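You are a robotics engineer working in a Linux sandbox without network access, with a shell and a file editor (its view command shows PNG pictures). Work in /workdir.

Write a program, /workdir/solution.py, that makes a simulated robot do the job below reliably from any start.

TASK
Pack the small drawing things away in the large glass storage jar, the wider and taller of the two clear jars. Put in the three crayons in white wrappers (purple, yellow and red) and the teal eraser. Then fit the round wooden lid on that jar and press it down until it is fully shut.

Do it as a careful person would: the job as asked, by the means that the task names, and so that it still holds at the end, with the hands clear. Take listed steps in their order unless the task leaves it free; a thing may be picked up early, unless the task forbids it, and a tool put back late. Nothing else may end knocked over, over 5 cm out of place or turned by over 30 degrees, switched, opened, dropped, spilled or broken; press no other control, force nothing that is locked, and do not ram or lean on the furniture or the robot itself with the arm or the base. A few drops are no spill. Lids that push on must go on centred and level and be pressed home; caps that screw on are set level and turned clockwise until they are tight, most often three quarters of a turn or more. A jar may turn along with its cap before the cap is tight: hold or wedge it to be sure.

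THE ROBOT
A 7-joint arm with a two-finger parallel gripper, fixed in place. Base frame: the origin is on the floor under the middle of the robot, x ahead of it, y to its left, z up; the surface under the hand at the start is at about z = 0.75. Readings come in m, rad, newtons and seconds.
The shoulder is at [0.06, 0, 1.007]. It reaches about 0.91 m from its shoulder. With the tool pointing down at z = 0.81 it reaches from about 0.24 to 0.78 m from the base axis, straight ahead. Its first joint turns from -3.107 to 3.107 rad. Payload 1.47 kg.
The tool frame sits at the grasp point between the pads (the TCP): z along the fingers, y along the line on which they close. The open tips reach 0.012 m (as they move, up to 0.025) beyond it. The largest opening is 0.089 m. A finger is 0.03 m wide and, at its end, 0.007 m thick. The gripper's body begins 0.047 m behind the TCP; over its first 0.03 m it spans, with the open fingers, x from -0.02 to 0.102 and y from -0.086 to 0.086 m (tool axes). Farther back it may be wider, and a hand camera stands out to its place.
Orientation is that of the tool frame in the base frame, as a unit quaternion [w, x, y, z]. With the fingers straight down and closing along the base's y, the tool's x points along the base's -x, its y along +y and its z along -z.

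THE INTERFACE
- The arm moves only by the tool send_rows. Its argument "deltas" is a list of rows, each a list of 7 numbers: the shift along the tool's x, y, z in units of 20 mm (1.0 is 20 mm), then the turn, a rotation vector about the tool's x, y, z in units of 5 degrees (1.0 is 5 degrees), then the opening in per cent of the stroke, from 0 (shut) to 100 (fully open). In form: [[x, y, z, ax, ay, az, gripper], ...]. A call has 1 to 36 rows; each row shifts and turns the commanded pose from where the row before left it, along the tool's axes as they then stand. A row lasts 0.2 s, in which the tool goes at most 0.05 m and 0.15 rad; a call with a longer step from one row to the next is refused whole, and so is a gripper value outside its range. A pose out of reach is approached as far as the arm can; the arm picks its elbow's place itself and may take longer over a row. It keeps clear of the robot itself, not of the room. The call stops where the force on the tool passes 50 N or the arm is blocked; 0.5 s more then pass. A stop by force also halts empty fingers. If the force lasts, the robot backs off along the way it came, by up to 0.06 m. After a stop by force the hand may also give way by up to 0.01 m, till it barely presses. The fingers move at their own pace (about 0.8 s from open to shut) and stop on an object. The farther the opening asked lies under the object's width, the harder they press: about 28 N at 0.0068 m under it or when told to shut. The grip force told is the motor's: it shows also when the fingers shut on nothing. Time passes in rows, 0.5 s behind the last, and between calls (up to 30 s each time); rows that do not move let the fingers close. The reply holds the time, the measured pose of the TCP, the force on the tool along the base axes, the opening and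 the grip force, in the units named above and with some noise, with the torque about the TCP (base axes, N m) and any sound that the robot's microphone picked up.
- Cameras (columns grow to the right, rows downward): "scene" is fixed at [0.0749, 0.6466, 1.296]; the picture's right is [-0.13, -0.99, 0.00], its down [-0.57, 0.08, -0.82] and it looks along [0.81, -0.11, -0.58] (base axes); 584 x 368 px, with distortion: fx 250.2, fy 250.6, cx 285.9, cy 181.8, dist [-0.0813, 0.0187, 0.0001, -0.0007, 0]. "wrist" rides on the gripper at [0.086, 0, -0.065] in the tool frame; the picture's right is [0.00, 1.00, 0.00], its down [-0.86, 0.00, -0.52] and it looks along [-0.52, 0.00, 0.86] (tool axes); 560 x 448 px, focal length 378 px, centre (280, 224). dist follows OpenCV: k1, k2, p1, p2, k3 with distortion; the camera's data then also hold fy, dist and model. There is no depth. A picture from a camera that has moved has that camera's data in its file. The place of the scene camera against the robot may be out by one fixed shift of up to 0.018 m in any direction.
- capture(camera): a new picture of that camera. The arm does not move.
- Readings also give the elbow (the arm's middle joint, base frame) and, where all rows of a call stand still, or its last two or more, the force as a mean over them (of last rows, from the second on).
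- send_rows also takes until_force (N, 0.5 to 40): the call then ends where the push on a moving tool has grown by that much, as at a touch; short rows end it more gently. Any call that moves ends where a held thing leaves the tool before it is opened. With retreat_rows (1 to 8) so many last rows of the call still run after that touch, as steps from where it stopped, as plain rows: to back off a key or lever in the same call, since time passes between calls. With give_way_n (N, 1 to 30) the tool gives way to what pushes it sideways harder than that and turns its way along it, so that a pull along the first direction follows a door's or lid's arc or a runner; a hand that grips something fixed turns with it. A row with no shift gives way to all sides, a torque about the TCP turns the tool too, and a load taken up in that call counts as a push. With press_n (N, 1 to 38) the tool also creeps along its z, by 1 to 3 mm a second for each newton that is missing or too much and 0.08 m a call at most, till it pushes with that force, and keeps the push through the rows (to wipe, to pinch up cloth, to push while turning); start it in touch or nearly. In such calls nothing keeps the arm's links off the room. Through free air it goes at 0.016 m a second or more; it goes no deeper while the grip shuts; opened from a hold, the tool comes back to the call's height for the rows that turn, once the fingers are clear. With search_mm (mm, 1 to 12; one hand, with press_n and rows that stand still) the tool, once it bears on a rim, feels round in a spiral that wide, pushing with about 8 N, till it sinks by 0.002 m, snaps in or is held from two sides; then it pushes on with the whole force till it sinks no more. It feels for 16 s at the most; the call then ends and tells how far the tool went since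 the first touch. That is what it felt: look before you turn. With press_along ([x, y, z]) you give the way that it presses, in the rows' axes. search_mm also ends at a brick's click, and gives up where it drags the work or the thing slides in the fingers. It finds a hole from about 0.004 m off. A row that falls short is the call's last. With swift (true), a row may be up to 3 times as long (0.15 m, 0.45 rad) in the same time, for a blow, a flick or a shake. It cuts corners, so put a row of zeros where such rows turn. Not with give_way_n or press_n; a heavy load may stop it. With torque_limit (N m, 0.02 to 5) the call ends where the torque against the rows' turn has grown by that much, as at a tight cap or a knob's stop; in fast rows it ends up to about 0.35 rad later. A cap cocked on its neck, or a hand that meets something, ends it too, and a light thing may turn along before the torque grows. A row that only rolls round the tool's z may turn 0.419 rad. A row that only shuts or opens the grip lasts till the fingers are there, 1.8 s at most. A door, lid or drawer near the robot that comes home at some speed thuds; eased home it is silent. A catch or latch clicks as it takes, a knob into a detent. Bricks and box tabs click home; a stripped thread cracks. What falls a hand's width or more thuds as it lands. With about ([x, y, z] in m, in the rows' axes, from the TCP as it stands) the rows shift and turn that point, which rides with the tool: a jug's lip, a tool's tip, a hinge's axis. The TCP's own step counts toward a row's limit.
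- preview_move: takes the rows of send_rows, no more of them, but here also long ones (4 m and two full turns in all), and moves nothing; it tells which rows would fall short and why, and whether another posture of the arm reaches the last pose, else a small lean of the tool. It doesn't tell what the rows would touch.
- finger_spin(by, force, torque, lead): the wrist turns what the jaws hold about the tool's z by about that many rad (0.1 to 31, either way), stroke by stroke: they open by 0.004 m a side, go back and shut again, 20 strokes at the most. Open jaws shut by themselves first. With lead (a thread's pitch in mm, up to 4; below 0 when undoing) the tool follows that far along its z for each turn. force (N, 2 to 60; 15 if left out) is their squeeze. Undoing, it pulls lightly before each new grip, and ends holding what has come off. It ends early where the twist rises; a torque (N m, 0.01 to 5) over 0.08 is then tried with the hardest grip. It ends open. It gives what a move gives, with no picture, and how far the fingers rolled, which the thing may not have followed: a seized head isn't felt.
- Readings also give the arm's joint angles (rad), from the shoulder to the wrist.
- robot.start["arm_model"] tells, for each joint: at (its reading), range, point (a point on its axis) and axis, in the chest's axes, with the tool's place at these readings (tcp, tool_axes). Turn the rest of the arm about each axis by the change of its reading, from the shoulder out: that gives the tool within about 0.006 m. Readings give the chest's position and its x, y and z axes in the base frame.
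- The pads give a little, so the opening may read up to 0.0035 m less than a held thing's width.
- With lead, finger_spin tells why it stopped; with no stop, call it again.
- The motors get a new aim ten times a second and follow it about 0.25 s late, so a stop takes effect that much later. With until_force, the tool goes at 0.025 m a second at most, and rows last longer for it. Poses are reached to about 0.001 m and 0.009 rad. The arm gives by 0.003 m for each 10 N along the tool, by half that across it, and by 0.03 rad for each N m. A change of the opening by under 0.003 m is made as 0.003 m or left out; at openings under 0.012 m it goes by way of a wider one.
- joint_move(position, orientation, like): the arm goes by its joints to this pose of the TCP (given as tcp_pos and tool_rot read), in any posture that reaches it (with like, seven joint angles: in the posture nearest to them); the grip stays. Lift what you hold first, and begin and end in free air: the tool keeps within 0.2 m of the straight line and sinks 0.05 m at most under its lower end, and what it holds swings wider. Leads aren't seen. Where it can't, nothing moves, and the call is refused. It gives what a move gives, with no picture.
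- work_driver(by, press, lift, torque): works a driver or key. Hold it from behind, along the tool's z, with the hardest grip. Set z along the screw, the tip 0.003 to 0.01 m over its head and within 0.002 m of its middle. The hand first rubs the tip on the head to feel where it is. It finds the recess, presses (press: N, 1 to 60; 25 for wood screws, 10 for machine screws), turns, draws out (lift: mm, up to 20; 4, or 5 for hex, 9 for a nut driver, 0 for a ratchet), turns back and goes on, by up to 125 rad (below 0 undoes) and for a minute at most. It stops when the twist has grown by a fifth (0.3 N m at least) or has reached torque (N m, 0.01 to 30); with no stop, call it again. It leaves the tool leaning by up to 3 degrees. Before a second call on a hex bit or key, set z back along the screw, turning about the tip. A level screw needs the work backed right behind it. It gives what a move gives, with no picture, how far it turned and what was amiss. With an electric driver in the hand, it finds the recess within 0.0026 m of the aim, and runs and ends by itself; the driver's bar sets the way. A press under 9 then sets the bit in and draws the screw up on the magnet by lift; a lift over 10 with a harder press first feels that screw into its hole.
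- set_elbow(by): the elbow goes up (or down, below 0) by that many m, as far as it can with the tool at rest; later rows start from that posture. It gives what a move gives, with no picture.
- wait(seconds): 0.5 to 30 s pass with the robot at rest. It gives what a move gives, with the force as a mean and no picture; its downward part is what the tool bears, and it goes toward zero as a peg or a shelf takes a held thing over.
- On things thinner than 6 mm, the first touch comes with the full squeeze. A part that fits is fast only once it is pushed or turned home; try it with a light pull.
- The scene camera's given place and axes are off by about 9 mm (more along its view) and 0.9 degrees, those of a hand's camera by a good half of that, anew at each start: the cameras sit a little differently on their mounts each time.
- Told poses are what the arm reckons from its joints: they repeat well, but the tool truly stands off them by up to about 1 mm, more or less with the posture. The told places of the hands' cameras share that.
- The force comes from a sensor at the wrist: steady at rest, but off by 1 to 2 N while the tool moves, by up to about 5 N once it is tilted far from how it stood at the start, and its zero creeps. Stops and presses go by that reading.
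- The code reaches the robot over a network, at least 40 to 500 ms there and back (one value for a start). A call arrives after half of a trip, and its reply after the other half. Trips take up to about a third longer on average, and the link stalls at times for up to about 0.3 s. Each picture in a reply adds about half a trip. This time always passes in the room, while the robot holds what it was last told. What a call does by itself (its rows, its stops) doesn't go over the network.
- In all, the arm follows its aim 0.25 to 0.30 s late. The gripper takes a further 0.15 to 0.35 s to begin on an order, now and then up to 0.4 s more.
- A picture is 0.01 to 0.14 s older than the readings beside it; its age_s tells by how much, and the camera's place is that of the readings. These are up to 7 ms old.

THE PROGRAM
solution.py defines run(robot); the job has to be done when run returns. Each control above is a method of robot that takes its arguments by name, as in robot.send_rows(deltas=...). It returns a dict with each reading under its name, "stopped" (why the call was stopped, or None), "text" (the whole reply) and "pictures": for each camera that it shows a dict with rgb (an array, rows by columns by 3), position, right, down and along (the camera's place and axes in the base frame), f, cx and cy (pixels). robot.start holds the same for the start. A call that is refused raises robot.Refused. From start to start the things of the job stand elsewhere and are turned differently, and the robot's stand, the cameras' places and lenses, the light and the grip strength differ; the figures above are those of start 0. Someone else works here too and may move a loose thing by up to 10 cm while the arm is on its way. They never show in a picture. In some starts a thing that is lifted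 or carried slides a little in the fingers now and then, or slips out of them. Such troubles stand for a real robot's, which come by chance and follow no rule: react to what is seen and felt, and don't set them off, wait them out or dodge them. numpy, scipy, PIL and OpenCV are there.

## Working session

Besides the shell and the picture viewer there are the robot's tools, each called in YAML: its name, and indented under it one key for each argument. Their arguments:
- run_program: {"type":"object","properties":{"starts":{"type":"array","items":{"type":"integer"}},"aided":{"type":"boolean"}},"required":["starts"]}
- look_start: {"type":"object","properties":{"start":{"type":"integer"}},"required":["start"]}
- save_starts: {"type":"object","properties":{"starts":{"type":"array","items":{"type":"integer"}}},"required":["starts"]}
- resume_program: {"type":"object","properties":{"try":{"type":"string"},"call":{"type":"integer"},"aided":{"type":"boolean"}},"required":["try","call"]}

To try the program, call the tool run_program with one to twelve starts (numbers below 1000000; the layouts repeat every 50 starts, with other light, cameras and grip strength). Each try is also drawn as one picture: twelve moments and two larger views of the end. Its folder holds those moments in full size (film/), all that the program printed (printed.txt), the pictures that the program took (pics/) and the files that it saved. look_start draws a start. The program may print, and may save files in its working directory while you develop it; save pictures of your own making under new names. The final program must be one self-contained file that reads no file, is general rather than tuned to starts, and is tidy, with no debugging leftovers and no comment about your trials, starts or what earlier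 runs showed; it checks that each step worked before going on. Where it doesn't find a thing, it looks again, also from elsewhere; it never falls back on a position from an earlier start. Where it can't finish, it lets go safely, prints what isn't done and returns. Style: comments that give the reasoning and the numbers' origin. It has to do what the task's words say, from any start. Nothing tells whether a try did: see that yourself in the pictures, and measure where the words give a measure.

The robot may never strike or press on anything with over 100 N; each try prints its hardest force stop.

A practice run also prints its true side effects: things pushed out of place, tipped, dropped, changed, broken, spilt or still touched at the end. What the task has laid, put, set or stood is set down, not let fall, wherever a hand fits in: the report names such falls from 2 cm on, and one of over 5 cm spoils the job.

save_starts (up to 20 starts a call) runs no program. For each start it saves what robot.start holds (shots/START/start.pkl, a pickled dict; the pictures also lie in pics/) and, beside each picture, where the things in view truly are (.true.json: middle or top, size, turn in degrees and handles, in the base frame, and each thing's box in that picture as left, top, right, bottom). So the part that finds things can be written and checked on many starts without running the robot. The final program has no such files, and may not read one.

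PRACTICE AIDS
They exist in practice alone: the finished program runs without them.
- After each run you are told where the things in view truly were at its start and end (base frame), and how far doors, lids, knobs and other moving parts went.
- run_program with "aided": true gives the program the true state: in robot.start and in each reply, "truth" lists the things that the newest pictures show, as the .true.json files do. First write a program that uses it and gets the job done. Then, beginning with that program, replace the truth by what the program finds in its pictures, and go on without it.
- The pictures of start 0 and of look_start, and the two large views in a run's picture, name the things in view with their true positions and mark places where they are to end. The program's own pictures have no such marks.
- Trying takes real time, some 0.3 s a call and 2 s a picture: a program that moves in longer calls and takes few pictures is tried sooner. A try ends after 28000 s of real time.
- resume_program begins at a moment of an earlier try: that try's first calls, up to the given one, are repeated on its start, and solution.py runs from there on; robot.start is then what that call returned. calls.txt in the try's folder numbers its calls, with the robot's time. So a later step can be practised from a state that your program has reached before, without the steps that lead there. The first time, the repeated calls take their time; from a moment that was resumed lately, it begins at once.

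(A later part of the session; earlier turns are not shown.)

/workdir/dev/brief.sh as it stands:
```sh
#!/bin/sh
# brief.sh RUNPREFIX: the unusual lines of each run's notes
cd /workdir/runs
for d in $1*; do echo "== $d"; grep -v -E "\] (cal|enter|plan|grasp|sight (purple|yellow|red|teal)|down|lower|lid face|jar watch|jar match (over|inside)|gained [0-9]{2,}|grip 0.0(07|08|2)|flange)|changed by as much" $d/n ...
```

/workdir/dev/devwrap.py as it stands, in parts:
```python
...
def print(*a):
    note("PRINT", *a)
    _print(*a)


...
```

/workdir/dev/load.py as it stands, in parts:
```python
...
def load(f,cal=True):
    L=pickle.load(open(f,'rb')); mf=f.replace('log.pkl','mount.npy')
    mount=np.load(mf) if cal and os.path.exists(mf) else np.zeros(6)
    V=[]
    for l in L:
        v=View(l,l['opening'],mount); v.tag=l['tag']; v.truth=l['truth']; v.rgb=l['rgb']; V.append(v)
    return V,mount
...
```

run_program:
  starts: [1,2,3,5,19,20]
  aided: true

```text
start 1: the program ran to its end; ended at 560 s after 363 calls; force stops 0; side effects: none; picture: runs/023_start1/film.png
truly, at the start (base frame, m): crayon middle [0.202, 0.555, 0.754], turned -121.0 degrees; glass storage jar middle [0.428, 0.319, 0.832], turned 36.0 degrees; crayon middle [0.429, 0.558, 0.754], turned 92.0 degrees; crayon middle [0.125, 0.699, 0.754], turned -117.0 degrees; eraser middle [0.251, 0.678, 0.756], turned -54.0 degrees
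truly, at the end (base frame, m): glass storage jar middle [0.428, 0.319, 0.832], turned 36.0 degrees; eraser middle [0.427, 0.333, 0.777], turned -124.0 degrees; lid middle [0.428, 0.319, 0.917], turned -179.0 degrees
truly, parts that move: bamboo slats turns from 62 (shut) to 0 (open) degrees: 62.3 at the start, 62.3 to 62.3 on the way, 62.3 at the end; bamboo slats turns from 115 (shut) to 0 (open) degrees: 115.5 at the start, 115.5 to 115.5 on the way, 115.5 at the end; bamboo slats turns from 30 (shut) to 0 (open) degrees: -0 at the start, -0 to -0 on the way, -0 at the end; bamboo slats turns from 30 (shut) to 0 (open) degrees: 2.3 at the start, 2.3 to 2.3 on the way, 2.3 at the end; bamboo slats turns from 30 (shut) to 0 (open) degrees: 0 at the start, 0 to 0 on the way, 0 at the end; bamboo slats turns from 34 (shut) to 0 (open) degrees: 33.7 at the start, 33.7 to 33.7 on the way, 33.7 at the end; bamboo slats turns from 30 (shut) to 0 (open) degrees: -0 at the start, -0 to -0 on the way, -0 at the end; bamboo slats turns from -34 (shut) to 0 (open) degrees: -33.7 at the start, -33.7 to -33.7 on the way, -33.7 at the end
purple crayon: the fingers missed it; trying again
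yellow crayon: the large jar is not to be seen; trying again
yellow crayon: the large jar is not to be seen; trying again
done: all four things are in the jar, and it is shut

start 2: the program ran to its end; ended at 1288 s after 954 calls; force stops 0; side effects: none; picture: runs/023_start2/film.png
truly, at the start (base frame, m): crayon middle [0.344, 0.407, 0.754], turned 63.0 degrees; glass storage jar middle [0.472, 0.346, 0.832], turned 166.0 degrees; crayon middle [0.183, 0.462, 0.754], turned 126.0 degrees; crayon middle [0.288, 0.496, 0.754], turned -3.0 degrees; eraser middle [0.249, 0.581, 0.756], turned 2.0 degrees
truly, at the end (base frame, m): crayon middle [0.47, 0.345, 0.759], turned -67.0 degrees; glass storage jar middle [0.472, 0.346, 0.832], turned 166.0 degrees; crayon middle [0.47, 0.347, 0.767], turned -132.0 degrees; crayon middle [0.464, 0.353, 0.768], turned 50.0 degrees; eraser middle [0.489, 0.339, 0.766], turned 51.0 degrees; lid middle [0.473, 0.337, 0.924], turned -179.0 degrees; wooden paint box lid middle [0.662, 0.542, 0.837], turned to 112.0 degrees (shut 0.0, open 112.0); bamboo slats middle [0.55, 0.622, 0.763], turned to 100.2 degrees (shut 100.0, open 0.0); bamboo slats middle [0.541, 0.632, 0.762], turned to 47.8 degrees (shut 48.0, open 0.0); bamboo slats middle [0.552, 0.62, 0.756], turned to 57.9 degrees (shut 58.0, open 0.0); bamboo slats middle [0.529, 0.643, 0.756], turned to -8.8 degrees (shut -9.0, open 0.0); bamboo slats middle [0.538, 0.635, 0.751], turned to -0.0 degrees (shut 30.0, open 0.0); bamboo slats middle [0.517, 0.655, 0.754], turned to -17.0 degrees (shut -17.0, open 0.0); bamboo brush roll middle [0.513, 0.66, 0.751], turned 135.0 degrees; bamboo slats middle [0.505, 0.667, 0.754], turned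 to 0.0 degrees (shut 30.0, open 0.0); glass jar middle [0.732, 0.442, 0.802], turned 135.0 degrees
truly, parts that move: wooden paint box lid turns from 0 (shut) to 112 (open) degrees: 112 at the start, 112 to 112 on the way, 112 at the end; brass hook turns from 0 (shut) to 80 (open) degrees: 80 at the start, 80 to 80 on the way, 80 at the end; bamboo slats turns from 100 (shut) to 0 (open) degrees: 100.2 at the start, 100.2 to 100.2 on the way, 100.2 at the end; bamboo slats turns from 48 (shut) to 0 (open) degrees: 47.8 at the start, 47.8 to 47.8 on the way, 47.8 at the end; bamboo slats turns from 58 (shut) to 0 (open) degrees: 57.9 at the start, 57.9 to 57.9 on the way, 57.9 at the end; bamboo slats turns from -9 (shut) to 0 (open) degrees: -8.8 at the start, -8.8 to -8.8 on the way, -8.8 at the end; bamboo slats turns from 30 (shut) to 0 (open) degrees: -0 at the start, -0 to -0 on the way, -0 at the end; bamboo slats turns from -17 (shut) to 0 (open) degrees: -17 at the start, -17 to -17 on the way, -17 at the end
lid: the large jar is not to be seen; trying again
lid: the large jar is not to be seen; trying again
lid: the large jar is not to be seen; trying again
lid: the large jar is not to be seen; trying again
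lid: the large jar is not to be seen; trying again
lid: the large jar is not to be seen; trying again
lid: the large jar is not to be seen; trying again
lid: the large jar is not to be seen; trying again
lid: the large jar is not to be seen; trying again
lid: the large jar is not to be seen; trying again
lid: the large jar is not to be seen; trying again
lid: the large jar is not to be seen; trying again
lid: the large jar is not to be seen; trying again
lid: the large jar is not to be seen; trying again
lid: the large jar is not to be seen; trying again
lid: the large jar is not to be seen; trying again
lid: the large jar is not to be seen; trying again
lid: the large jar is not to be seen; trying again
not done: the jar is not shut

start 3: the program ran to its end; ended at 194 s after 125 calls; force stops 0; side effects: eraser spare on the floor; picture: runs/023_start3/film.png
truly, at the start (base frame, m): crayon middle [0.376, 0.441, 0.754], turned 29.0 degrees; glass storage jar middle [0.354, 0.279, 0.832], turned -122.0 degrees; crayon middle [0.237, 0.493, 0.754], turned 122.0 degrees; crayon middle [0.154, 0.648, 0.754], turned -108.0 degrees; eraser middle [0.179, 0.397, 0.756], turned 105.0 degrees; lid middle [0.502, 0.191, 0.763], turned 135.0 degrees
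truly, at the end (base frame, m): eraser middle [0.346, -0.315, 0.006], turned 112.0 degrees
truly, parts that move: brass hook turns from 0 (shut) to 80 (open) degrees: 80 at the start, 80 to 80 on the way, 80 at the end; wooden paint box lid turns from 0 (shut) to 112 (open) degrees: 112 at the start, 112 to 112 on the way, 112 at the end; water mist bottle trigger turns from 0 (shut) to 20 (open) degrees: -0 at the start, -0 to -0 on the way, -0 at the end; bamboo slats turns from 100 (shut) to 0 (open) degrees: 100.2 at the start, 100.2 to 100.2 on the way, 100.2 at the end; bamboo slats turns from 48 (shut) to 0 (open) degrees: 47.8 at the start, 47.8 to 47.8 on the way, 47.8 at the end; bamboo slats turns from 58 (shut) to 0 (open) degrees: 57.9 at the start, 57.9 to 57.9 on the way, 57.9 at the end; bamboo slats turns from -9 (shut) to 0 (open) degrees: -8.8 at the start, -8.8 to -8.8 on the way, -8.8 at the end; bamboo slats turns from 30 (shut) to 0 (open) degrees: -0 at the start, -0 to -0 on the way, -0 at the end
yellow crayon: the fingers missed it; trying again
teal eraser: it is no longer where it lay; trying again
not done: the teal eraser is not in the jar; the jar is not shut

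start 5: the program ran to its end; ended at 318 s after 164 calls; force stops 0; side effects: none; picture: runs/023_start5/film.png
truly, at the start (base frame, m): crayon middle [0.375, 0.296, 0.754], turned -166.0 degrees; glass storage jar middle [0.442, 0.192, 0.832], turned -153.0 degrees; crayon middle [0.315, 0.421, 0.754], turned 91.0 degrees; crayon middle [0.105, 0.523, 0.754], turned -107.0 degrees; eraser middle [0.173, 0.581, 0.756], turned 117.0 degrees
truly, at the end (base frame, m): crayon middle [0.442, 0.191, 0.759], turned -28.0 degrees; glass storage jar middle [0.442, 0.192, 0.832], turned -152.0 degrees; crayon middle [0.449, 0.193, 0.766], turned 91.0 degrees; crayon middle [0.454, 0.184, 0.775], turned -120.0 degrees; eraser middle [0.434, 0.213, 0.771], turned 20.0 degrees; lid middle [0.442, 0.192, 0.917], turned 165.0 degrees; blue paintbrush middle [0.765, 0.26, 0.852], turned -5.0 degrees; green paintbrush middle [0.795, 0.218, 0.851], turned -126.0 degrees; wooden paint box lid middle [0.662, 0.471, 0.837], turned to 112.0 degrees (shut 0.0, open 112.0); yellow paintbrush middle [0.815, 0.264, 0.852], turned 115.0 degrees; glass jar middle [0.732, 0.371, 0.802], turned 135.0 degrees; brush pot middle [0.792, 0.247, 0.805], turned 135.0 degrees
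truly, parts that move: wooden paint box lid turns from 0 (shut) to 112 (open) degrees: 112 at the start, 112 to 112 on the way, 112 at the end; bamboo slats turns from 100 (shut) to 0 (open) degrees: 100.2 at the start, 100.2 to 100.2 on the way, 100.2 at the end; bamboo slats turns from 48 (shut) to 0 (open) degrees: 47.8 at the start, 47.8 to 47.8 on the way, 47.8 at the end; brass hook turns from 0 (shut) to 80 (open) degrees: 80 at the start, 80 to 80 on the way, 80 at the end; bamboo slats turns from 58 (shut) to 0 (open) degrees: 57.9 at the start, 57.9 to 57.9 on the way, 57.9 at the end; bamboo slats turns from 30 (shut) to 0 (open) degrees: -0 at the start, -0 to -0 on the way, -0 at the end; bamboo slats turns from -9 (shut) to 0 (open) degrees: -8.8 at the start, -8.8 to -8.8 on the way, -8.8 at the end; bamboo slats turns from -17 (shut) to 0 (open) degrees: -17 at the start, -17 to -17 on the way, -17 at the end
done: all four things are in the jar, and it is shut

start 19: the program ran to its end; ended at 418 s after 230 calls; force stops 1, the hardest at 50 N; side effects: brush roll was pushed out of place; picture: runs/023_start19/film.png
truly, at the start (base frame, m): crayon middle [0.534, 0.361, 0.754], turned -57.0 degrees; glass storage jar middle [0.404, 0.281, 0.832], turned -27.0 degrees; crayon middle [0.134, 0.559, 0.754], turned 76.0 degrees; crayon middle [0.308, 0.445, 0.754], turned -3.0 degrees; eraser middle [0.301, 0.677, 0.756], turned 119.0 degrees
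truly, at the end (base frame, m): crayon middle [0.405, 0.28, 0.759], turned -1.0 degrees; glass storage jar middle [0.405, 0.282, 0.832], turned -27.0 degrees; crayon middle [0.397, 0.286, 0.765], turned 63.0 degrees; crayon middle [0.412, 0.275, 0.769], turned 43.0 degrees; eraser middle [0.402, 0.304, 0.771], turned 8.0 degrees; lid middle [0.405, 0.282, 0.917], turned 170.0 degrees
truly, parts that move: wooden paint box lid turns from 0 (shut) to 112 (open) degrees: 112 at the start, 112 to 112 on the way, 112 at the end; brass hook turns from 0 (shut) to 80 (open) degrees: 80 at the start, 80 to 80 on the way, 80 at the end; bamboo slats turns from 100 (shut) to 0 (open) degrees: 100.2 at the start, 100.2 to 100.2 on the way, 100.2 at the end; bamboo slats turns from 58 (shut) to 0 (open) degrees: 57.9 at the start, 57.9 to 57.9 on the way, 57.9 at the end; bamboo slats turns from 48 (shut) to 0 (open) degrees: 47.8 at the start, 47.8 to 47.8 on the way, 47.8 at the end; bamboo slats turns from 30 (shut) to 0 (open) degrees: -0 at the start, -0 to -0 on the way, -0 at the end; bamboo slats turns from -9 (shut) to 0 (open) degrees: -8.8 at the start, -8.8 to -8.8 on the way, -8.8 at the end; bamboo slats turns from -17 (shut) to 0 (open) degrees: -17 at the start, -17 to -17 on the way, -17 at the end
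purple crayon: the fingers missed it; trying again
teal eraser: the fingers missed it; trying again
teal eraser: the fingers missed it; trying again
teal eraser: the fingers missed it; trying again
done: all four things are in the jar, and it is shut

start 20: the program ran to its end; ended at 281 s after 173 calls; force stops 0; side effects: none; picture: runs/023_start20/film.png
truly, at the start (base frame, m): crayon middle [0.393, 0.365, 0.754], turned 131.0 degrees; glass storage jar middle [0.53, 0.426, 0.832], turned -79.0 degrees; crayon middle [0.354, 0.583, 0.754], turned 31.0 degrees; crayon middle [0.189, 0.474, 0.754], turned 131.0 degrees; eraser middle [0.245, 0.548, 0.756], turned 93.0 degrees
truly, at the end (base frame, m): crayon middle [0.531, 0.426, 0.759], turned -79.0 degrees; glass storage jar middle [0.53, 0.426, 0.832], turned -79.0 degrees; crayon middle [0.532, 0.422, 0.767], turned 19.0 degrees; crayon middle [0.518, 0.423, 0.771], turned 111.0 degrees; eraser middle [0.529, 0.444, 0.772], turned 23.0 degrees; lid middle [0.53, 0.426, 0.917], turned -178.0 degrees; wooden paint box lid middle [0.662, 0.542, 0.837], turned to 112.0 degrees (shut 0.0, open 112.0); blue paintbrush middle [0.765, 0.331, 0.852], turned -5.0 degrees; glass jar middle [0.732, 0.442, 0.802], turned 135.0 degrees; bamboo slats middle [0.55, 0.622, 0.763], turned to 100.2 degrees (shut 100.0, open 0.0); bamboo slats middle [0.552, 0.62, 0.756], turned to 57.9 degrees (shut 58.0, open 0.0); green paintbrush middle [0.795, 0.288, 0.851], turned -126.0 degrees; bamboo slats middle [0.541, 0.632, 0.762], turned to 47.8 degrees (shut 48.0, open 0.0); yellow paintbrush middle [0.815, 0.334, 0.852], turned 115.0 degrees; bamboo slats middle [0.538, 0.635, 0.751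], turned to -0.0 degrees (shut 30.0, open 0.0); bamboo slats middle [0.529, 0.643, 0.756], turned to -8.8 degrees (shut -9.0, open 0.0)
truly, parts that move: wooden paint box lid turns from 0 (shut) to 112 (open) degrees: 112 at the start, 112 to 112 on the way, 112 at the end; brass hook turns from 0 (shut) to 80 (open) degrees: 80 at the start, 80 to 80 on the way, 80 at the end; bamboo slats turns from 100 (shut) to 0 (open) degrees: 100.2 at the start, 100.2 to 100.2 on the way, 100.2 at the end; bamboo slats turns from 58 (shut) to 0 (open) degrees: 57.9 at the start, 57.9 to 57.9 on the way, 57.9 at the end; bamboo slats turns from 48 (shut) to 0 (open) degrees: 47.8 at the start, 47.8 to 47.8 on the way, 47.8 at the end; bamboo slats turns from -9 (shut) to 0 (open) degrees: -8.8 at the start, -8.8 to -8.8 on the way, -8.8 at the end; bamboo slats turns from 30 (shut) to 0 (open) degrees: -0 at the start, -0 to -0 on the way, -0 at the end; bamboo slats turns from -17 (shut) to 0 (open) degrees: -17 at the start, -17 to -17 on the way, -17 at the end
lid: a swing was refused (it found no way there; nothing moved); trying again
done: all four things are in the jar, and it is shut
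```

```bash
cd /workdir; dev/brief.sh 023
```

```text
== 023_start1
[16] jar [0.4285 0.3181 0.75  ] [0.4282 0.3195 0.75  ] 0.645 4.343
[26] grip 0.0000 22.500 [0.5, -1.0, 0.7]
[27] PRINT purple crayon: the fingers missed it; trying again
[86] jar [0.6117 0.2231 0.75  ] [0.5645 0.1807 0.75  ] 0.225 3.561
[113] jar [0.4291 0.318  0.75  ] [0.3817 0.2433 0.75  ] 0.767 1.950
[113] PRINT yellow crayon: the large jar is not to be seen; trying again
[135] jar [0.4295 0.3185 0.75  ] [0.4283 0.3197 0.75  ] 0.635 4.327
[175] jar [0.5516 0.0751 0.75  ] [0.4968 0.0385 0.75  ] 0.966 1.194
[202] jar [0.4291 0.318  0.75  ] [0.3809 0.2439 0.75  ] 0.774 1.874
[202] PRINT yellow crayon: the large jar is not to be seen; trying again
[225] jar [0.4295 0.3185 0.75  ] [0.4283 0.3196 0.75  ] 0.626 4.342
[306] sight lid [0.6093 0.2259 0.775 ] 1.000 (np.float64(0.10592745728630738), np.float64(45.46103008710574))
[306] push [0.6093 0.2259 0.775 ] [ 0.0039 -0.1244  0.    ] (3.141592653589793, 0.05, 0) [ 0.49    0.5879 -0.0001  0.9315  0.      1.6219  2.0296]
[320] sight lid [0.6129 0.1008 0.775 ] 0.986 (np.float64(0.020071536702203525), np.float64(45.20903509808793))
[320] pinch [0.    0.    0.054] 55.209 [-0.6459 -0.1369  0.1836  2.3103  1.673   1.4673  2.5332]
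[326] at lid [ 0.0012 -0.0005 -0.0002] [1.0, -3.5, 1.6] [-0.539  0.871  0.185  2.093  1.735  1.4    1.726]
[330] in jaws [0.0026 0.     0.0559] 1
[333] in jaws [0.0018 0.     0.0563] 1
[333] jar match beside 0.617 1.273
[337] hinge 60.000 [-0.      0.0009 -0.0035] [1.4, -2.8, 1.7] [-0.314  0.168  0.461  2.295  1.276  1.311  2.302]
[346] lid on jar [-0.0001  0.001   0.181 ] 1.000
[353] feel [-0.      0.0001  0.002 ] [-0.1, 0.0, 0.2]
[357] press 12 [ 0.0005 -0.0003  0.0016] [ 0.0004  0.0006 -0.0004] [-1.2, -0.9, 12.6] False
[358]     heard: snap
[358] press 20 [ 0.0004 -0.0004  0.0008] [ 0.0003  0.0005 -0.0012] [-3.3, -0.9, 21.0] True
[359] press 28 [ 0.0006 -0.0003  0.0008] [ 0.0005  0.0006 -0.0012] [-5.9, -3.2, 28.3] True
[362] feel [0.0005 0.0004 0.0008] [0.0, 0.4, 0.1]
[364] PRINT done: all four things are in the jar, and it is shut
== 023_start19
[16] jar [0.4048 0.2817 0.75  ] [0.4052 0.2824 0.75  ] 0.625 4.617
[26] grip 0.0000 22.800 [0.9, 0.1, -0.7]
[27] PRINT purple crayon: the fingers missed it; trying again
[112]    stopped: stopped in row 3: the held thing left the tool; the commanded pose is now the measured one
[112] grip 0.0000 22.400 [-0.2, -1.0, 1.6]
[113] PRINT teal eraser: the fingers missed it; trying again
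[129]    stopped: stopped in row 2: the held thing left the tool; the commanded pose is now the measured one
[129] grip 0.0000 22.800 [-0.4, -0.7, 0.6]
[130] PRINT teal eraser: the fingers missed it; trying again
[146]    stopped: stopped in row 1: the force on the tool passed its limit at 50 N (the readings are from af
[146] grip 0.0000 21.700 [-0.2, -1.7, 2.6]
[147] PRINT teal eraser: the fingers missed it; trying again
[175] sight lid [0.5381 0.2267 0.775 ] 1.000 (np.float64(0.10575762541940771), np.float64(45.329545416083675))
[175] push [0.5381 0.2267 0.775 ] [-0.0176 -0.1032  0.    ] (3.141592653589793, 0.05, 0) [0.5379 0.3363 0.     1.3122 0.0001 1.4929 2.2779]
[189] sight lid [0.5211 0.1239 0.775 ] 0.986 (np.float64(0.020795863134684067), np.float64(45.194353555235764))
[189] pinch [0.     0.     0.0558] 65.194 [-0.7386 -0.2437  0.1536  2.4145  1.5118  1.7203  2.5313]
[194] at lid [-0.0009 -0.0002 -0.0002] [0.9, -1.9, 0.3] [-0.593  0.813  0.166  2.239  1.51   1.45   1.677]
[198] in jaws [-0.0007  0.      0.057 ] 1
[201] in jaws [-0.0011  0.      0.0568] 1
[201] jar match beside 0.788 1.184
[205] hinge 60.000 [-0.0005  0.0002 -0.001 ] [-0.6, -1.7, 0.6] [-0.407  0.042  0.44   2.423  1.262  1.395  2.257]
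[214] lid on jar [-0.0002 -0.0007  0.181 ] 0.986
[221] feel [0.0006 0.0005 0.0013] [0.1, -0.3, 0.2]
[224]     heard: snap
stops so far: 1, the hardest at 50 N
[224] press 12 [0.0012 0.0016 0.0004] [ 0.0004  0.0004 -0.0009] [-2.3, -3.8, 11.4] True
[225] press 20 [0.0011 0.0012 0.0002] [ 0.0003  0.     -0.0011] [-3.9, -5.1, 20.6] True
[229] feel [-0.0006 -0.0002  0.0001] [0.3, -0.1, -0.1]
[231] PRINT done: all four things are in the jar, and it is shut
== 023_start2
[16] jar [0.4732 0.3482 0.75  ] [0.4724 0.3474 0.75  ] 0.523 6.400
[111] sight lid [0.5748 0.1924 0.775 ] 1.000 (np.float64(0.10662937559213138), np.float64(45.46339207096067))
[111] push [0.5748 0.1924 0.775 ] [-0.018  -0.1038  0.    ] (3.141592653589793, 0.05, 0) [0.4556 0.4072 0.0001 1.2102 0.     1.5242 2.198 ]
[125] sight lid [0.5585 0.0895 0.775 ] 0.986 (np.float64(0.02167808779236502), np.float64(45.291619435097935))
[125] pinch [0.    0.    0.054] 55.292 [-0.7584 -0.2817  0.1725  2.4503  1.6176  1.5868  2.5406]
[130] at lid [ 0.0011 -0.0002  0.    ] [-0.5, -0.5, 0.2] [-0.625  0.819  0.175  2.238  1.662  1.436  1.649]
[134] in jaws None 1
[137] in jaws None 1
[137] jar match beside 0.801 1.280
[139] hinge 60.000 [-0.0002  0.0004 -0.0013] [-0.8, -1.2, 1.3] [-0.281  0.295  0.506  2.147  1.276  1.22   2.361]
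[148] lid on jar [ 0.0018 -0.008   0.181 ] 0.806
[163] jar [0.4724 0.347  0.75  ] [0.4702 0.3499 0.75  ] 0.331 6.400
[190] jar [0.4727 0.3473 0.75  ] [0.4996 0.3262 0.75  ] 0.333 6.400
[190] PRINT lid: the large jar is not to be seen; trying again
[193] lid on jar [ 0.0016 -0.0081  0.181 ] 0.806
[208] jar [0.4725 0.347  0.75  ] [0.4915 0.3307 0.75  ] 0.361 6.400
[235] jar [0.4727 0.347  0.75  ] [0.4698 0.3501 0.75  ] 0.324 6.400
[235] PRINT lid: the large jar is not to be seen; trying again
[238] lid on jar [ 0.0013 -0.008   0.181 ] 0.806
[253] jar [0.4725 0.3471 0.75  ] [0.4649 0.3528 0.75  ] 0.298 6.400
[280] jar [0.4727 0.3471 0.75  ] [0.4918 0.3305 0.75  ] 0.346 6.400
[280] PRINT lid: the large jar is not to be seen; trying again
[283] lid on jar [ 0.0016 -0.0081  0.181 ] 0.806
[298] jar [0.4723 0.3471 0.75  ] [0.4636 0.3618 0.75  ] 0.300 6.400
[325] jar [0.4728 0.3471 0.75  ] [0.4652 0.3527 0.75  ] 0.308 6.400
[325] PRINT lid: the large jar is not to be seen; trying again
[328] lid on jar [ 0.0014 -0.008   0.181 ] 0.806
[343] jar [0.4725 0.3474 0.75  ] [0.4923 0.3303 0.75  ] 0.329 6.400
[370] jar [0.473  0.3473 0.75  ] [0.4661 0.3522 0.75  ] 0.318 6.400
[370] PRINT lid: the large jar is not to be seen; trying again
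[373] lid on jar [ 0.0014 -0.0081  0.181 ] 0.806
[388] jar [0.4725 0.347  0.75  ] [0.4714 0.3486 0.75  ] 0.300 6.400
[415] jar [0.4729 0.3475 0.75  ] [0.4998 0.3259 0.75  ] 0.342 6.400
[415] PRINT lid: the large jar is not to be seen; trying again
[418] lid on jar [ 0.0015 -0.0082  0.181 ] 0.806
[433] jar [0.472  0.3476 0.75  ] [0.4638 0.3617 0.75  ] 0.304 6.400
[460] jar [0.4728 0.3472 0.75  ] [0.4922 0.3303 0.75  ] 0.334 6.400
[460] PRINT lid: the large jar is not to be seen; trying again
[463] lid on jar [ 0.0014 -0.0079  0.181 ] 0.792
[478] jar [0.4725 0.3471 0.75  ] [0.4916 0.3306 0.75  ] 0.362 6.400
[505] jar [0.4727 0.3475 0.75  ] [0.4916 0.3308 0.75  ] 0.342 6.400
[505] PRINT lid: the large jar is not to be seen; trying again
[508] lid on jar [ 0.0015 -0.0081  0.181 ] 0.806
[523] jar [0.4726 0.3471 0.75  ] [0.4911 0.3311 0.75  ] 0.354 6.400
[550] jar [0.4727 0.3472 0.75  ] [0.4715 0.3485 0.75  ] 0.283 6.400
[550] PRINT lid: the large jar is not to be seen; trying again
[553] lid on jar [ 0.0015 -0.008   0.181 ] 0.806
[568] jar [0.4727 0.347  0.75  ] [0.4999 0.3257 0.75  ] 0.334 6.400
[595] jar [0.4727 0.3473 0.75  ] [0.4715 0.3487 0.75  ] 0.291 6.400
[595] PRINT lid: the large jar is not to be seen; trying again
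[598] lid on jar [ 0.0019 -0.008   0.181 ] 0.819
[613] jar [0.4723 0.3474 0.75  ] [0.4637 0.3616 0.75  ] 0.297 6.400
[640] jar [0.4728 0.3473 0.75  ] [0.4707 0.3494 0.75  ] 0.340 6.400
[640] PRINT lid: the large jar is not to be seen; trying again
[643] lid on jar [ 0.0019 -0.0081  0.181 ] 0.806
[658] jar [0.4724 0.347  0.75  ] [0.4991 0.3261 0.75  ] 0.334 6.400
[685] jar [0.4727 0.3474 0.75  ] [0.4921 0.3306 0.75  ] 0.335 6.400
[685] PRINT lid: the large jar is not to be seen; trying again
[688] lid on jar [ 0.0014 -0.0082  0.181 ] 0.819
[703] jar [0.4723 0.3474 0.75  ] [0.4641 0.361  0.75  ] 0.290 6.400
[730] jar [0.4727 0.3472 0.75  ] [0.4701 0.3499 0.75  ] 0.329 6.400
[730] PRINT lid: the large jar is not to be seen; trying again
[733] lid on jar [ 0.0017 -0.0081  0.181 ] 0.792
[748] jar [0.4726 0.3469 0.75  ] [0.4638 0.3614 0.75  ] 0.293 6.400
[775] jar [0.4727 0.347  0.75  ] [0.4707 0.3489 0.75  ] 0.324 6.400
[775] PRINT lid: the large jar is not to be seen; trying again
[778] lid on jar [ 0.0016 -0.0081  0.181 ] 0.792
[793] jar [0.4723 0.3472 0.75  ] [0.4996 0.3259 0.75  ] 0.337 6.400
[820] jar [0.4729 0.3471 0.75  ] [0.4918 0.3308 0.75  ] 0.351 6.400
[820] PRINT lid: the large jar is not to be seen; trying again
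[823] lid on jar [ 0.0017 -0.0078  0.181 ] 0.806
[838] jar [0.4724 0.3474 0.75  ] [0.4648 0.3527 0.75  ] 0.304 6.400
[865] jar [0.4728 0.3471 0.75  ] [0.4638 0.3617 0.75  ] 0.297 6.400
[865] PRINT lid: the large jar is not to be seen; trying again
[868] lid on jar [ 0.0015 -0.008   0.181 ] 0.792
[883] jar [0.4726 0.3472 0.75  ] [0.4992 0.326  0.75  ] 0.351 6.400
[910] jar [0.4727 0.3474 0.75  ] [0.465  0.3528 0.75  ] 0.312 6.400
[910] PRINT lid: the large jar is not to be seen; trying again
[913] lid on jar [ 0.0015 -0.0082  0.181 ] 0.806
[928] jar [0.4725 0.3471 0.75  ] [0.4712 0.3485 0.75  ] 0.294 6.400
[955] jar [0.4728 0.3476 0.75  ] [0.4701 0.3502 0.75  ] 0.333 6.400
[955] PRINT lid: the large jar is not to be seen; trying again
[955] PRINT not done: the jar is not shut
== 023_start20
[16] jar [0.5314 0.4252 0.75  ] [0.5302 0.4255 0.75  ] 0.706 6.400
[112] sight lid [0.5733 0.1896 0.775 ] 1.000 (np.float64(0.10579351856654573), np.float64(45.05817551147342))
[112] push [0.5733 0.1896 0.775 ] [ 0.0031 -0.1243  0.    ] (3.141592653589793, 0.05, 0) [0.4634 0.3463 0.     1.2985 0.     1.4968 2.0093]
[128] sight lid [0.5764 0.0641 0.775 ] 0.986 (np.float64(0.01909896178844327), np.float64(45.052280879388576))
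[128] pinch [0.    0.    0.054] 55.052 [-0.7849 -0.1851  0.1699  2.3591  1.5919  1.5949  2.5358]
[128] PRINT lid: a swing was refused (it found no way there; nothing moved); trying again
[131] sight lid [0.5764 0.0641 0.775 ] 0.986 (np.float64(0.01906835915493579), np.float64(45.06004992465417))
[131] pinch [0.    0.    0.054] 55.060 [-0.785  -0.1849  0.1699  2.3589  1.5917  1.5952  2.5358]
[136] at lid [-0.0007  0.0003  0.0002] [0.1, 0.1, 0.1] [-0.649  0.84   0.166  2.166  1.625  1.435  1.707]
[140] in jaws [0.0005 0.     0.0541] 1
[143] in jaws [0.001  0.     0.0534] 1
[143] jar match beside 0.556 1.284
[147] hinge 60.000 [ 0.      0.0008 -0.0012] [0.3, 0.6, 0.7] [-0.127  0.562  0.545  1.812  1.199  1.086  2.494]
[156] lid on jar [-0.0013  0.0026  0.181 ] 1.000
[163] feel [0.0002 0.0001 0.0014] [-0.2, -0.1, 0.6]
[167]     heard: snap
[167] press 12 [ 0.0009 -0.0015  0.0003] [-0.0006  0.001  -0.0011] [-4.7, -1.3, 12.4] True
[168] press 20 [ 0.0014 -0.0017  0.0002] [-0.0001  0.0008 -0.0012] [-6.5, -1.2, 19.8] True
[171] feel [-0.0006  0.0006  0.0003] [-0.1, 0.2, 0.4]
[173] PRINT done: all four things are in the jar, and it is shut
== 023_start3
[16] jar [0.3543 0.2792 0.75  ] [0.3543 0.2795 0.75  ] 0.739 5.748
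[50] grip 0.0000 22.700 [0.2, -0.4, 0.1]
[51] PRINT yellow crayon: the fingers missed it; trying again
[66]     heard: thud
[105] PRINT teal eraser: it is no longer where it lay; trying again
[126] PRINT not done: the teal eraser is not in the jar; the jar is not shut
== 023_start5
[16] jar [0.4426 0.1919 0.75  ] [0.4425 0.1926 0.75  ] 0.735 5.871
[111] sight lid [0.5733 0.1205 0.775 ] 1.000 (np.float64(0.10596205152058852), np.float64(45.189626280142186))
[111] push [0.5733 0.1205 0.775 ] [-0.0393 -0.0821  0.    ] (3.141592653589793, 0.05, 0) [ 0.3215  0.3412 -0.0001  1.3058 -0.      1.4946  2.3386]
[125] sight lid [0.5343 0.0395 0.775 ] 0.986 (np.float64(0.02148387710059671), np.float64(45.22968684390046))
[125] pinch [0.    0.    0.054] 55.230 [-0.9152 -0.2423  0.1533  2.4133  1.5098  1.7226  2.5313]
[129] at lid [-0.0004  0.0001  0.0003] [1.3, -0.9, -1.9] [-0.815  0.824  0.208  2.234  1.489  1.428  1.676]
[133] in jaws [-0.0001  0.      0.0558] 1
[136] in jaws [0.0001 0.     0.055 ] 1
[136] jar match beside 0.633 1.318
[140] hinge 60.000 [-0.0002  0.0008 -0.0007] [1.2, -1.1, -0.6] [-0.658  0.003  0.442  2.468  1.257  1.422  2.239]
[149] lid on jar [0.0003 0.0009 0.181 ] 1.000
[156] feel [0.0008 0.0005 0.0014] [0.3, -0.2, 0.4]
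[158] press 12 [0.0012 0.0001 0.0012] [ 0.0007  0.0005 -0.0002] [-1.4, -0.8, 12.9] False
[159]     heard: snap
[159] press 20 [ 0.0008 -0.0003  0.0001] [ 0.0003  0.0001 -0.0013] [-3.5, -1.1, 19.7] True
[160] press 28 [ 0.0011 -0.0001  0.0001] [ 0.0006  0.0003 -0.0013] [-6.8, -2.7, 28.3] True
[163] feel [0.0009 0.0002 0.0004] [0.1, -0.2, 0.7]
[165] PRINT done: all four things are in the jar, and it is shut
```

```bash
cd /workdir; cat runs/023_start3/notes.txt | sed -n 1,75p | cut -c1-200; python3 - <<'E'
import pickle
L=pickle.load(open("runs/023_start3/log.pkl","rb"))
for i in range(43,72):
    n,kw,r=L[i]; print(i,n,r.get('clock'),r.get('tcp_pos'),r.get('opening'),r.get('wrist_force'),[ (t['name'],t['centre']) for t in r.get('truth',[]) if t['name'] in('eraser','crayon')])
E
```

```text
[10] cal 5 0.0001 [-0.0024  0.0048  0.0014  0.0029  0.0031  0.0046]
[16] cal 14 0.0002 [-0.0022  0.0045  0.0016  0.0025  0.0029  0.0051]
[16] jar [0.3543 0.2792 0.75  ] [0.3543 0.2795 0.75  ] 0.739 5.748
[16] enter purple [(0.79, array([0.3779, 0.4434, 0.536 ])), (0.82, array([0.3767, 0.4426, 0.5112]))]
[16] enter yellow [(0.96, array([0.2368, 0.4933, 2.1192]))]
[16] enter red [(0.99, array([0.1537, 0.6491, 4.3982]))]
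[16] enter teal [(0.91, array([0.1783, 0.3975, 1.8428])), (0.69, array([0.1803, 0.398 , 1.87  ]))]
[16] enter lid [0.5036 0.191  0.775 ] 0.986
[16] plan plan_grasp 0.950
[16] grasp purple [ 3.1416 -0.3    -0.72    0.      0.25  ] [ 1.0897 -0.1692  0.0711  2.1315 -0.7603  0.8699  1.3654]
[19] jar watch [0.0002 0.0019 0.    ] 0.554 1.716
[19] sight purple [0.3767 0.4421 0.5187] 0.824 0.0080
[23] jar watch [0.0262 0.1039 0.    ] 0.176 2.738
[23] sight purple [0.3767 0.4422 0.5487] 0.852 0.0080
[26] down [0.0002 0.0005 0.0002] [0.6, -0.5, -0.1]
[27] grip 0.0082 27.700 [0.7, -0.1, 1.3]
[28] plan plan_drop 1.646
[32] jar match over 0.974 2.707
[33] lower [-0.     -0.0007 -0.0001]
[35] jar match inside 0.688 2.641
[38] gained 205.0
[39] plan plan_grasp 1.237
[39] grasp yellow [ 3.1416  0.     -0.45    0.      0.25  ] [ 1.0617 -0.0758 -0.0225  1.93    0.4418  1.1054 -1.2448]
[43] jar watch [0.0004 0.0004 0.    ] 0.614 1.218
[43] sight yellow [0.237  0.4939 2.1244] 0.993 0.0080
[47] jar watch [-0.0223  0.094   0.    ] 0.0361 0.231
[47] sight yellow [0.2373 0.4944 2.1394] 0.910 0.0080
[49] down [-0.0011  0.001  -0.    ] [0.0, -0.3, 0.6]
[50] grip 0.0000 22.700 [0.2, -0.4, 0.1]
[51] PRINT yellow crayon: the fingers missed it; trying again
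[52] plan plan_grasp 1.454
[52] grasp yellow [ 0.    0.   -0.72  0.    0.25] [ 1.5093  0.6175 -0.0177  0.9587 -0.4732  2.1212  2.3593]
[56] jar watch [-0.0001 -0.0007  0.    ] 0.728 2.525
[56] sight yellow [0.192  0.4243 2.1417] 0.986 0.0080
[56] plan plan_grasp 3.680
[56] grasp yellow [ 0.   -0.6  -0.72  0.    0.25] [ 1.382   0.4736  0.0037  1.1451 -0.1319  2.2325  2.9434]
[59] jar watch [-0.0006 -0.001   0.    ] 0.862 3.200
[59] sight yellow [0.1919 0.4246 2.1417] 0.929 0.0080
[63] jar watch [-0.0006 -0.0027  0.    ] 0.758 0.490
[63] sight yellow [0.1913 0.4231 2.1567] 0.922 0.0080
[65] down [ 0.0001 -0.0007 -0.    ] [-0.3, 0.0, 0.0]
[66]     heard: thud
[66] grip 0.0082 28.200 [-0.1, 0.4, 3.3]
[67] plan plan_drop 1.646
[71] jar match over 0.957 2.670
[72] lower [-0.0009  0.0002  0.0005]
[74] jar match inside 0.669 2.669
[77] gained 192.0
[78] plan plan_grasp 1.444
[78] grasp red [ 0.    0.   -0.6   0.    0.25] [ 1.4751  0.1137 -0.0176  1.8483 -0.1982  0.5983  0.3321]
[82] jar watch [-0.0678  0.0835  0.    ] 0.205 0.0786
[82] sight red [0.1538 0.6487 4.3982] 0.888 0.0080
[86] jar watch [-0.026 -0.106  0.   ] 0.0000 0.0000
[86] sight red [0.1537 0.6496 4.4109] 0.864 0.0080
[88] down [-0.0013 -0.0002  0.0002] [0.1, -1.7, 2.8]
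[89] grip 0.0082 28.200 [0.7, -0.9, 3.0]
[90] plan plan_drop 1.848
[94] jar match over 0.851 1.820
[95] lower [-0.0006  0.0008  0.0009]
[97] jar match inside 0.714 2.095
[100] gained 301.0
[101] plan plan_grasp 1.945
[101] grasp teal [ 0.    0.   -0.72  0.    0.25] [ 1.4643  0.431   0.0104  1.2206 -0.2935  2.1559  2.6959]
[105] jar watch [-0.0007 -0.0007  0.    ] 0.794 3.200
[105] sight teal [0.2387 0.1514 1.9473] 0.312 0.0120
[105] PRINT teal eraser: it is no longer where it lay; trying again
[114] enter teal []
[114] enter lid [0.5037 0.1911 0.775 ] 0.986
[126] enter teal []
[126] enter lid [0.5033 0.1914 0.775 ] 0.889
[126] PRINT not done: the teal eraser is not in the jar; the jar is not shut
43 send_rows 71.0 [0.2476, 0.4754, 1.0698] 0.0235 [0.1, -0.3, -0.2] [('crayon', [0.355, 0.277, 0.759]), ('crayon', [0.237, 0.493, 0.754]), ('crayon', [0.154, 0.648, 0.754]), ('eraser', [0.179, 0.397, 0.756]), ('eraser', [0.29, 0.728, 0.756])]
44 send_rows 73.2 [0.2478, 0.4777, 0.8502] 0.0235 [0.1, 0.1, -0.1] [('crayon', [0.355, 0.277, 0.759]), ('crayon', [0.237, 0.493, 0.754]), ('crayon', [0.154, 0.648, 0.754]), ('eraser', [0.179, 0.397, 0.756]), ('eraser', [0.29, 0.728, 0.756])]
45 send_rows 74.0 [0.2476, 0.4776, 0.8505] 0.0235 [0.1, -0.1, -0.2] [('crayon', [0.355, 0.277, 0.759]), ('crayon', [0.237, 0.493, 0.754]), ('crayon', [0.154, 0.648, 0.754]), ('eraser', [0.179, 0.397, 0.756]), ('eraser', [0.29, 0.728, 0.756])]
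46 capture None None None None [('crayon', [0.355, 0.277, 0.759]), ('crayon', [0.237, 0.493, 0.754]), ('crayon', [0.154, 0.648, 0.754]), ('eraser', [0.179, 0.397, 0.756]), ('eraser', [0.29, 0.728, 0.756])]
47 send_rows 75.1 [0.2481, 0.4772, 0.8493] 0.0235 [0.2, -0.3, -0.2] [('crayon', [0.355, 0.277, 0.759]), ('crayon', [0.237, 0.493, 0.754]), ('crayon', [0.154, 0.648, 0.754]), ('eraser', [0.179, 0.397, 0.756]), ('eraser', [0.29, 0.728, 0.756])]
48 send_rows 78.5 [0.2471, 0.4783, 0.7799] 0.0235 [0.0, -0.3, 0.6] [('crayon', [0.355, 0.277, 0.759]), ('crayon', [0.192, 0.425, 0.754]), ('crayon', [0.154, 0.648, 0.754]), ('eraser', [0.179, 0.397, 0.756]), ('eraser', [0.29, 0.728, 0.756])]
49 send_rows 80.5 [0.2471, 0.4783, 0.7799] 0.0 [0.2, -0.4, 0.1] [('crayon', [0.355, 0.277, 0.759]), ('crayon', [0.192, 0.425, 0.754]), ('crayon', [0.154, 0.648, 0.754]), ('eraser', [0.179, 0.397, 0.756]), ('eraser', [0.29, 0.728, 0.756])]
50 send_rows 82.3 [0.2471, 0.4783, 0.7799] 0.0241 [0.0, -0.2, 0.0] [('crayon', [0.355, 0.277, 0.759]), ('crayon', [0.192, 0.425, 0.754]), ('crayon', [0.154, 0.648, 0.754]), ('eraser', [0.179, 0.397, 0.756]), ('eraser', [0.29, 0.728, 0.756])]
51 send_rows 85.1 [0.2475, 0.4766, 1.0634] 0.0241 [0.0, -0.2, -0.7] [('crayon', [0.355, 0.277, 0.759]), ('crayon', [0.192, 0.425, 0.754]), ('crayon', [0.154, 0.648, 0.754]), ('eraser', [0.179, 0.397, 0.756]), ('eraser', [0.29, 0.728, 0.756])]
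52 send_rows 87.5 [0.2475, 0.4769, 1.0633] 0.0884 [0.2, -0.1, -0.3] [('crayon', [0.355, 0.277, 0.759]), ('crayon', [0.192, 0.425, 0.754]), ('crayon', [0.154, 0.648, 0.754]), ('eraser', [0.179, 0.397, 0.756]), ('eraser', [0.29, 0.728, 0.756])]
53 joint_move 92.3 [0.2101, 0.4798, 1.07] 0.0884 [0.2, 0.0, -0.2] [('crayon', [0.355, 0.277, 0.759]), ('crayon', [0.192, 0.425, 0.754]), ('crayon', [0.154, 0.648, 0.754]), ('eraser', [0.179, 0.397, 0.756]), ('eraser', [0.29, 0.728, 0.756])]
54 send_rows 93.1 [0.2101, 0.4798, 1.07] 0.0884 [0.2, 0.1, -0.2] [('crayon', [0.355, 0.277, 0.759]), ('crayon', [0.192, 0.425, 0.754]), ('crayon', [0.154, 0.648, 0.754]), ('eraser', [0.179, 0.397, 0.756]), ('eraser', [0.29, 0.728, 0.756])]
55 capture None None None None [('crayon', [0.355, 0.277, 0.759]), ('crayon', [0.192, 0.425, 0.754]), ('crayon', [0.154, 0.648, 0.754]), ('eraser', [0.179, 0.397, 0.756]), ('eraser', [0.29, 0.728, 0.756])]
56 joint_move 95.1 [0.1696, 0.4101, 1.0702] 0.0884 [0.1, 0.6, 0.0] [('crayon', [0.355, 0.277, 0.759]), ('crayon', [0.192, 0.425, 0.754]), ('crayon', [0.154, 0.648, 0.754]), ('eraser', [0.179, 0.397, 0.756])]
57 send_rows 95.9 [0.1696, 0.4103, 1.0701] 0.0884 [-0.1, 0.3, -0.2] [('crayon', [0.355, 0.277, 0.759]), ('crayon', [0.192, 0.425, 0.754]), ('crayon', [0.154, 0.648, 0.754]), ('eraser', [0.179, 0.397, 0.756])]
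58 capture None None None None [('crayon', [0.355, 0.277, 0.759]), ('crayon', [0.192, 0.425, 0.754]), ('crayon', [0.154, 0.648, 0.754]), ('eraser', [0.179, 0.397, 0.756])]
59 send_rows 98.0 [0.1696, 0.4103, 1.07] 0.0456 [-0.2, 0.3, 0.0] [('crayon', [0.355, 0.277, 0.759]), ('crayon', [0.192, 0.425, 0.754]), ('crayon', [0.154, 0.648, 0.754]), ('eraser', [0.179, 0.397, 0.756])]
60 send_rows 100.2 [0.1796, 0.4497, 0.8495] 0.0456 [-0.1, 0.4, 0.3] [('crayon', [0.355, 0.277, 0.759]), ('crayon', [0.192, 0.425, 0.754]), ('crayon', [0.154, 0.648, 0.754]), ('eraser', [0.179, 0.397, 0.756]), ('eraser', [0.29, 0.728, 0.756])]
61 send_rows 101.0 [0.1794, 0.4492, 0.8494] 0.0456 [-0.2, 0.2, -0.1] [('crayon', [0.355, 0.277, 0.759]), ('crayon', [0.192, 0.425, 0.754]), ('crayon', [0.154, 0.648, 0.754]), ('eraser', [0.179, 0.397, 0.756]), ('eraser', [0.29, 0.728, 0.756])]
62 capture None None None None [('crayon', [0.355, 0.277, 0.759]), ('crayon', [0.192, 0.425, 0.754]), ('crayon', [0.154, 0.648, 0.754]), ('eraser', [0.179, 0.397, 0.756]), ('eraser', [0.29, 0.728, 0.756])]
63 send_rows 102.0 [0.1785, 0.4482, 0.8495] 0.0456 [-0.1, 0.2, -0.1] [('crayon', [0.355, 0.277, 0.759]), ('crayon', [0.192, 0.425, 0.754]), ('crayon', [0.154, 0.648, 0.754]), ('eraser', [0.179, 0.397, 0.756]), ('eraser', [0.29, 0.728, 0.756])]
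64 send_rows 105.4 [0.1787, 0.4467, 0.7796] 0.0456 [-0.3, 0.0, 0.0] [('crayon', [0.355, 0.277, 0.759]), ('crayon', [0.192, 0.425, 0.754]), ('crayon', [0.154, 0.648, 0.754]), ('eraser', [0.179, 0.397, 0.756]), ('eraser', [0.29, 0.728, 0.756])]
65 send_rows 107.4 [0.179, 0.4473, 0.7814] 0.0082 [-0.1, 0.4, 3.3] [('crayon', [0.355, 0.277, 0.759]), ('crayon', [0.182, 0.422, 0.754]), ('crayon', [0.154, 0.648, 0.754]), ('eraser', [0.306, -0.223, 0.018]), ('eraser', [0.29, 0.728, 0.756])]
66 send_rows 110.4 [0.1694, 0.4102, 1.0689] 0.0082 [-0.4, 0.2, -0.5] [('crayon', [0.355, 0.277, 0.759]), ('crayon', [0.172, 0.386, 1.042]), ('crayon', [0.154, 0.648, 0.754]), ('eraser', [0.346, -0.315, 0.006])]
67 joint_move 114.5 [0.3555, 0.2804, 1.07] 0.0082 [-0.3, -0.1, 0.1] [('crayon', [0.355, 0.277, 0.759]), ('crayon', [0.349, 0.278, 1.034]), ('crayon', [0.154, 0.648, 0.754]), ('eraser', [0.346, -0.315, 0.006])]
68 send_rows 115.5 [0.3553, 0.2809, 1.0146] 0.0082 [-0.4, -0.1, 0.4] [('crayon', [0.355, 0.277, 0.759]), ('crayon', [0.349, 0.278, 0.978]), ('crayon', [0.154, 0.648, 0.754]), ('eraser', [0.346, -0.315, 0.006])]
69 send_rows 116.3 [0.3552, 0.2808, 1.0147] 0.0082 [-0.1, -0.1, 0.0] [('crayon', [0.355, 0.277, 0.759]), ('crayon', [0.349, 0.278, 0.979]), ('crayon', [0.154, 0.648, 0.754]), ('eraser', [0.346, -0.315, 0.006])]
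70 capture None None None None [('crayon', [0.355, 0.277, 0.759]), ('crayon', [0.349, 0.278, 0.979]), ('crayon', [0.154, 0.648, 0.754]), ('eraser', [0.346, -0.315, 0.006])]
71 send_rows 122.2 [0.3544, 0.2807, 0.8889] 0.0082 [-0.2, 0.0, 0.1] [('crayon', [0.355, 0.277, 0.759]), ('crayon', [0.348, 0.278, 0.852]), ('crayon', [0.154, 0.648, 0.754]), ('eraser', [0.346, -0.315, 0.006])]
```

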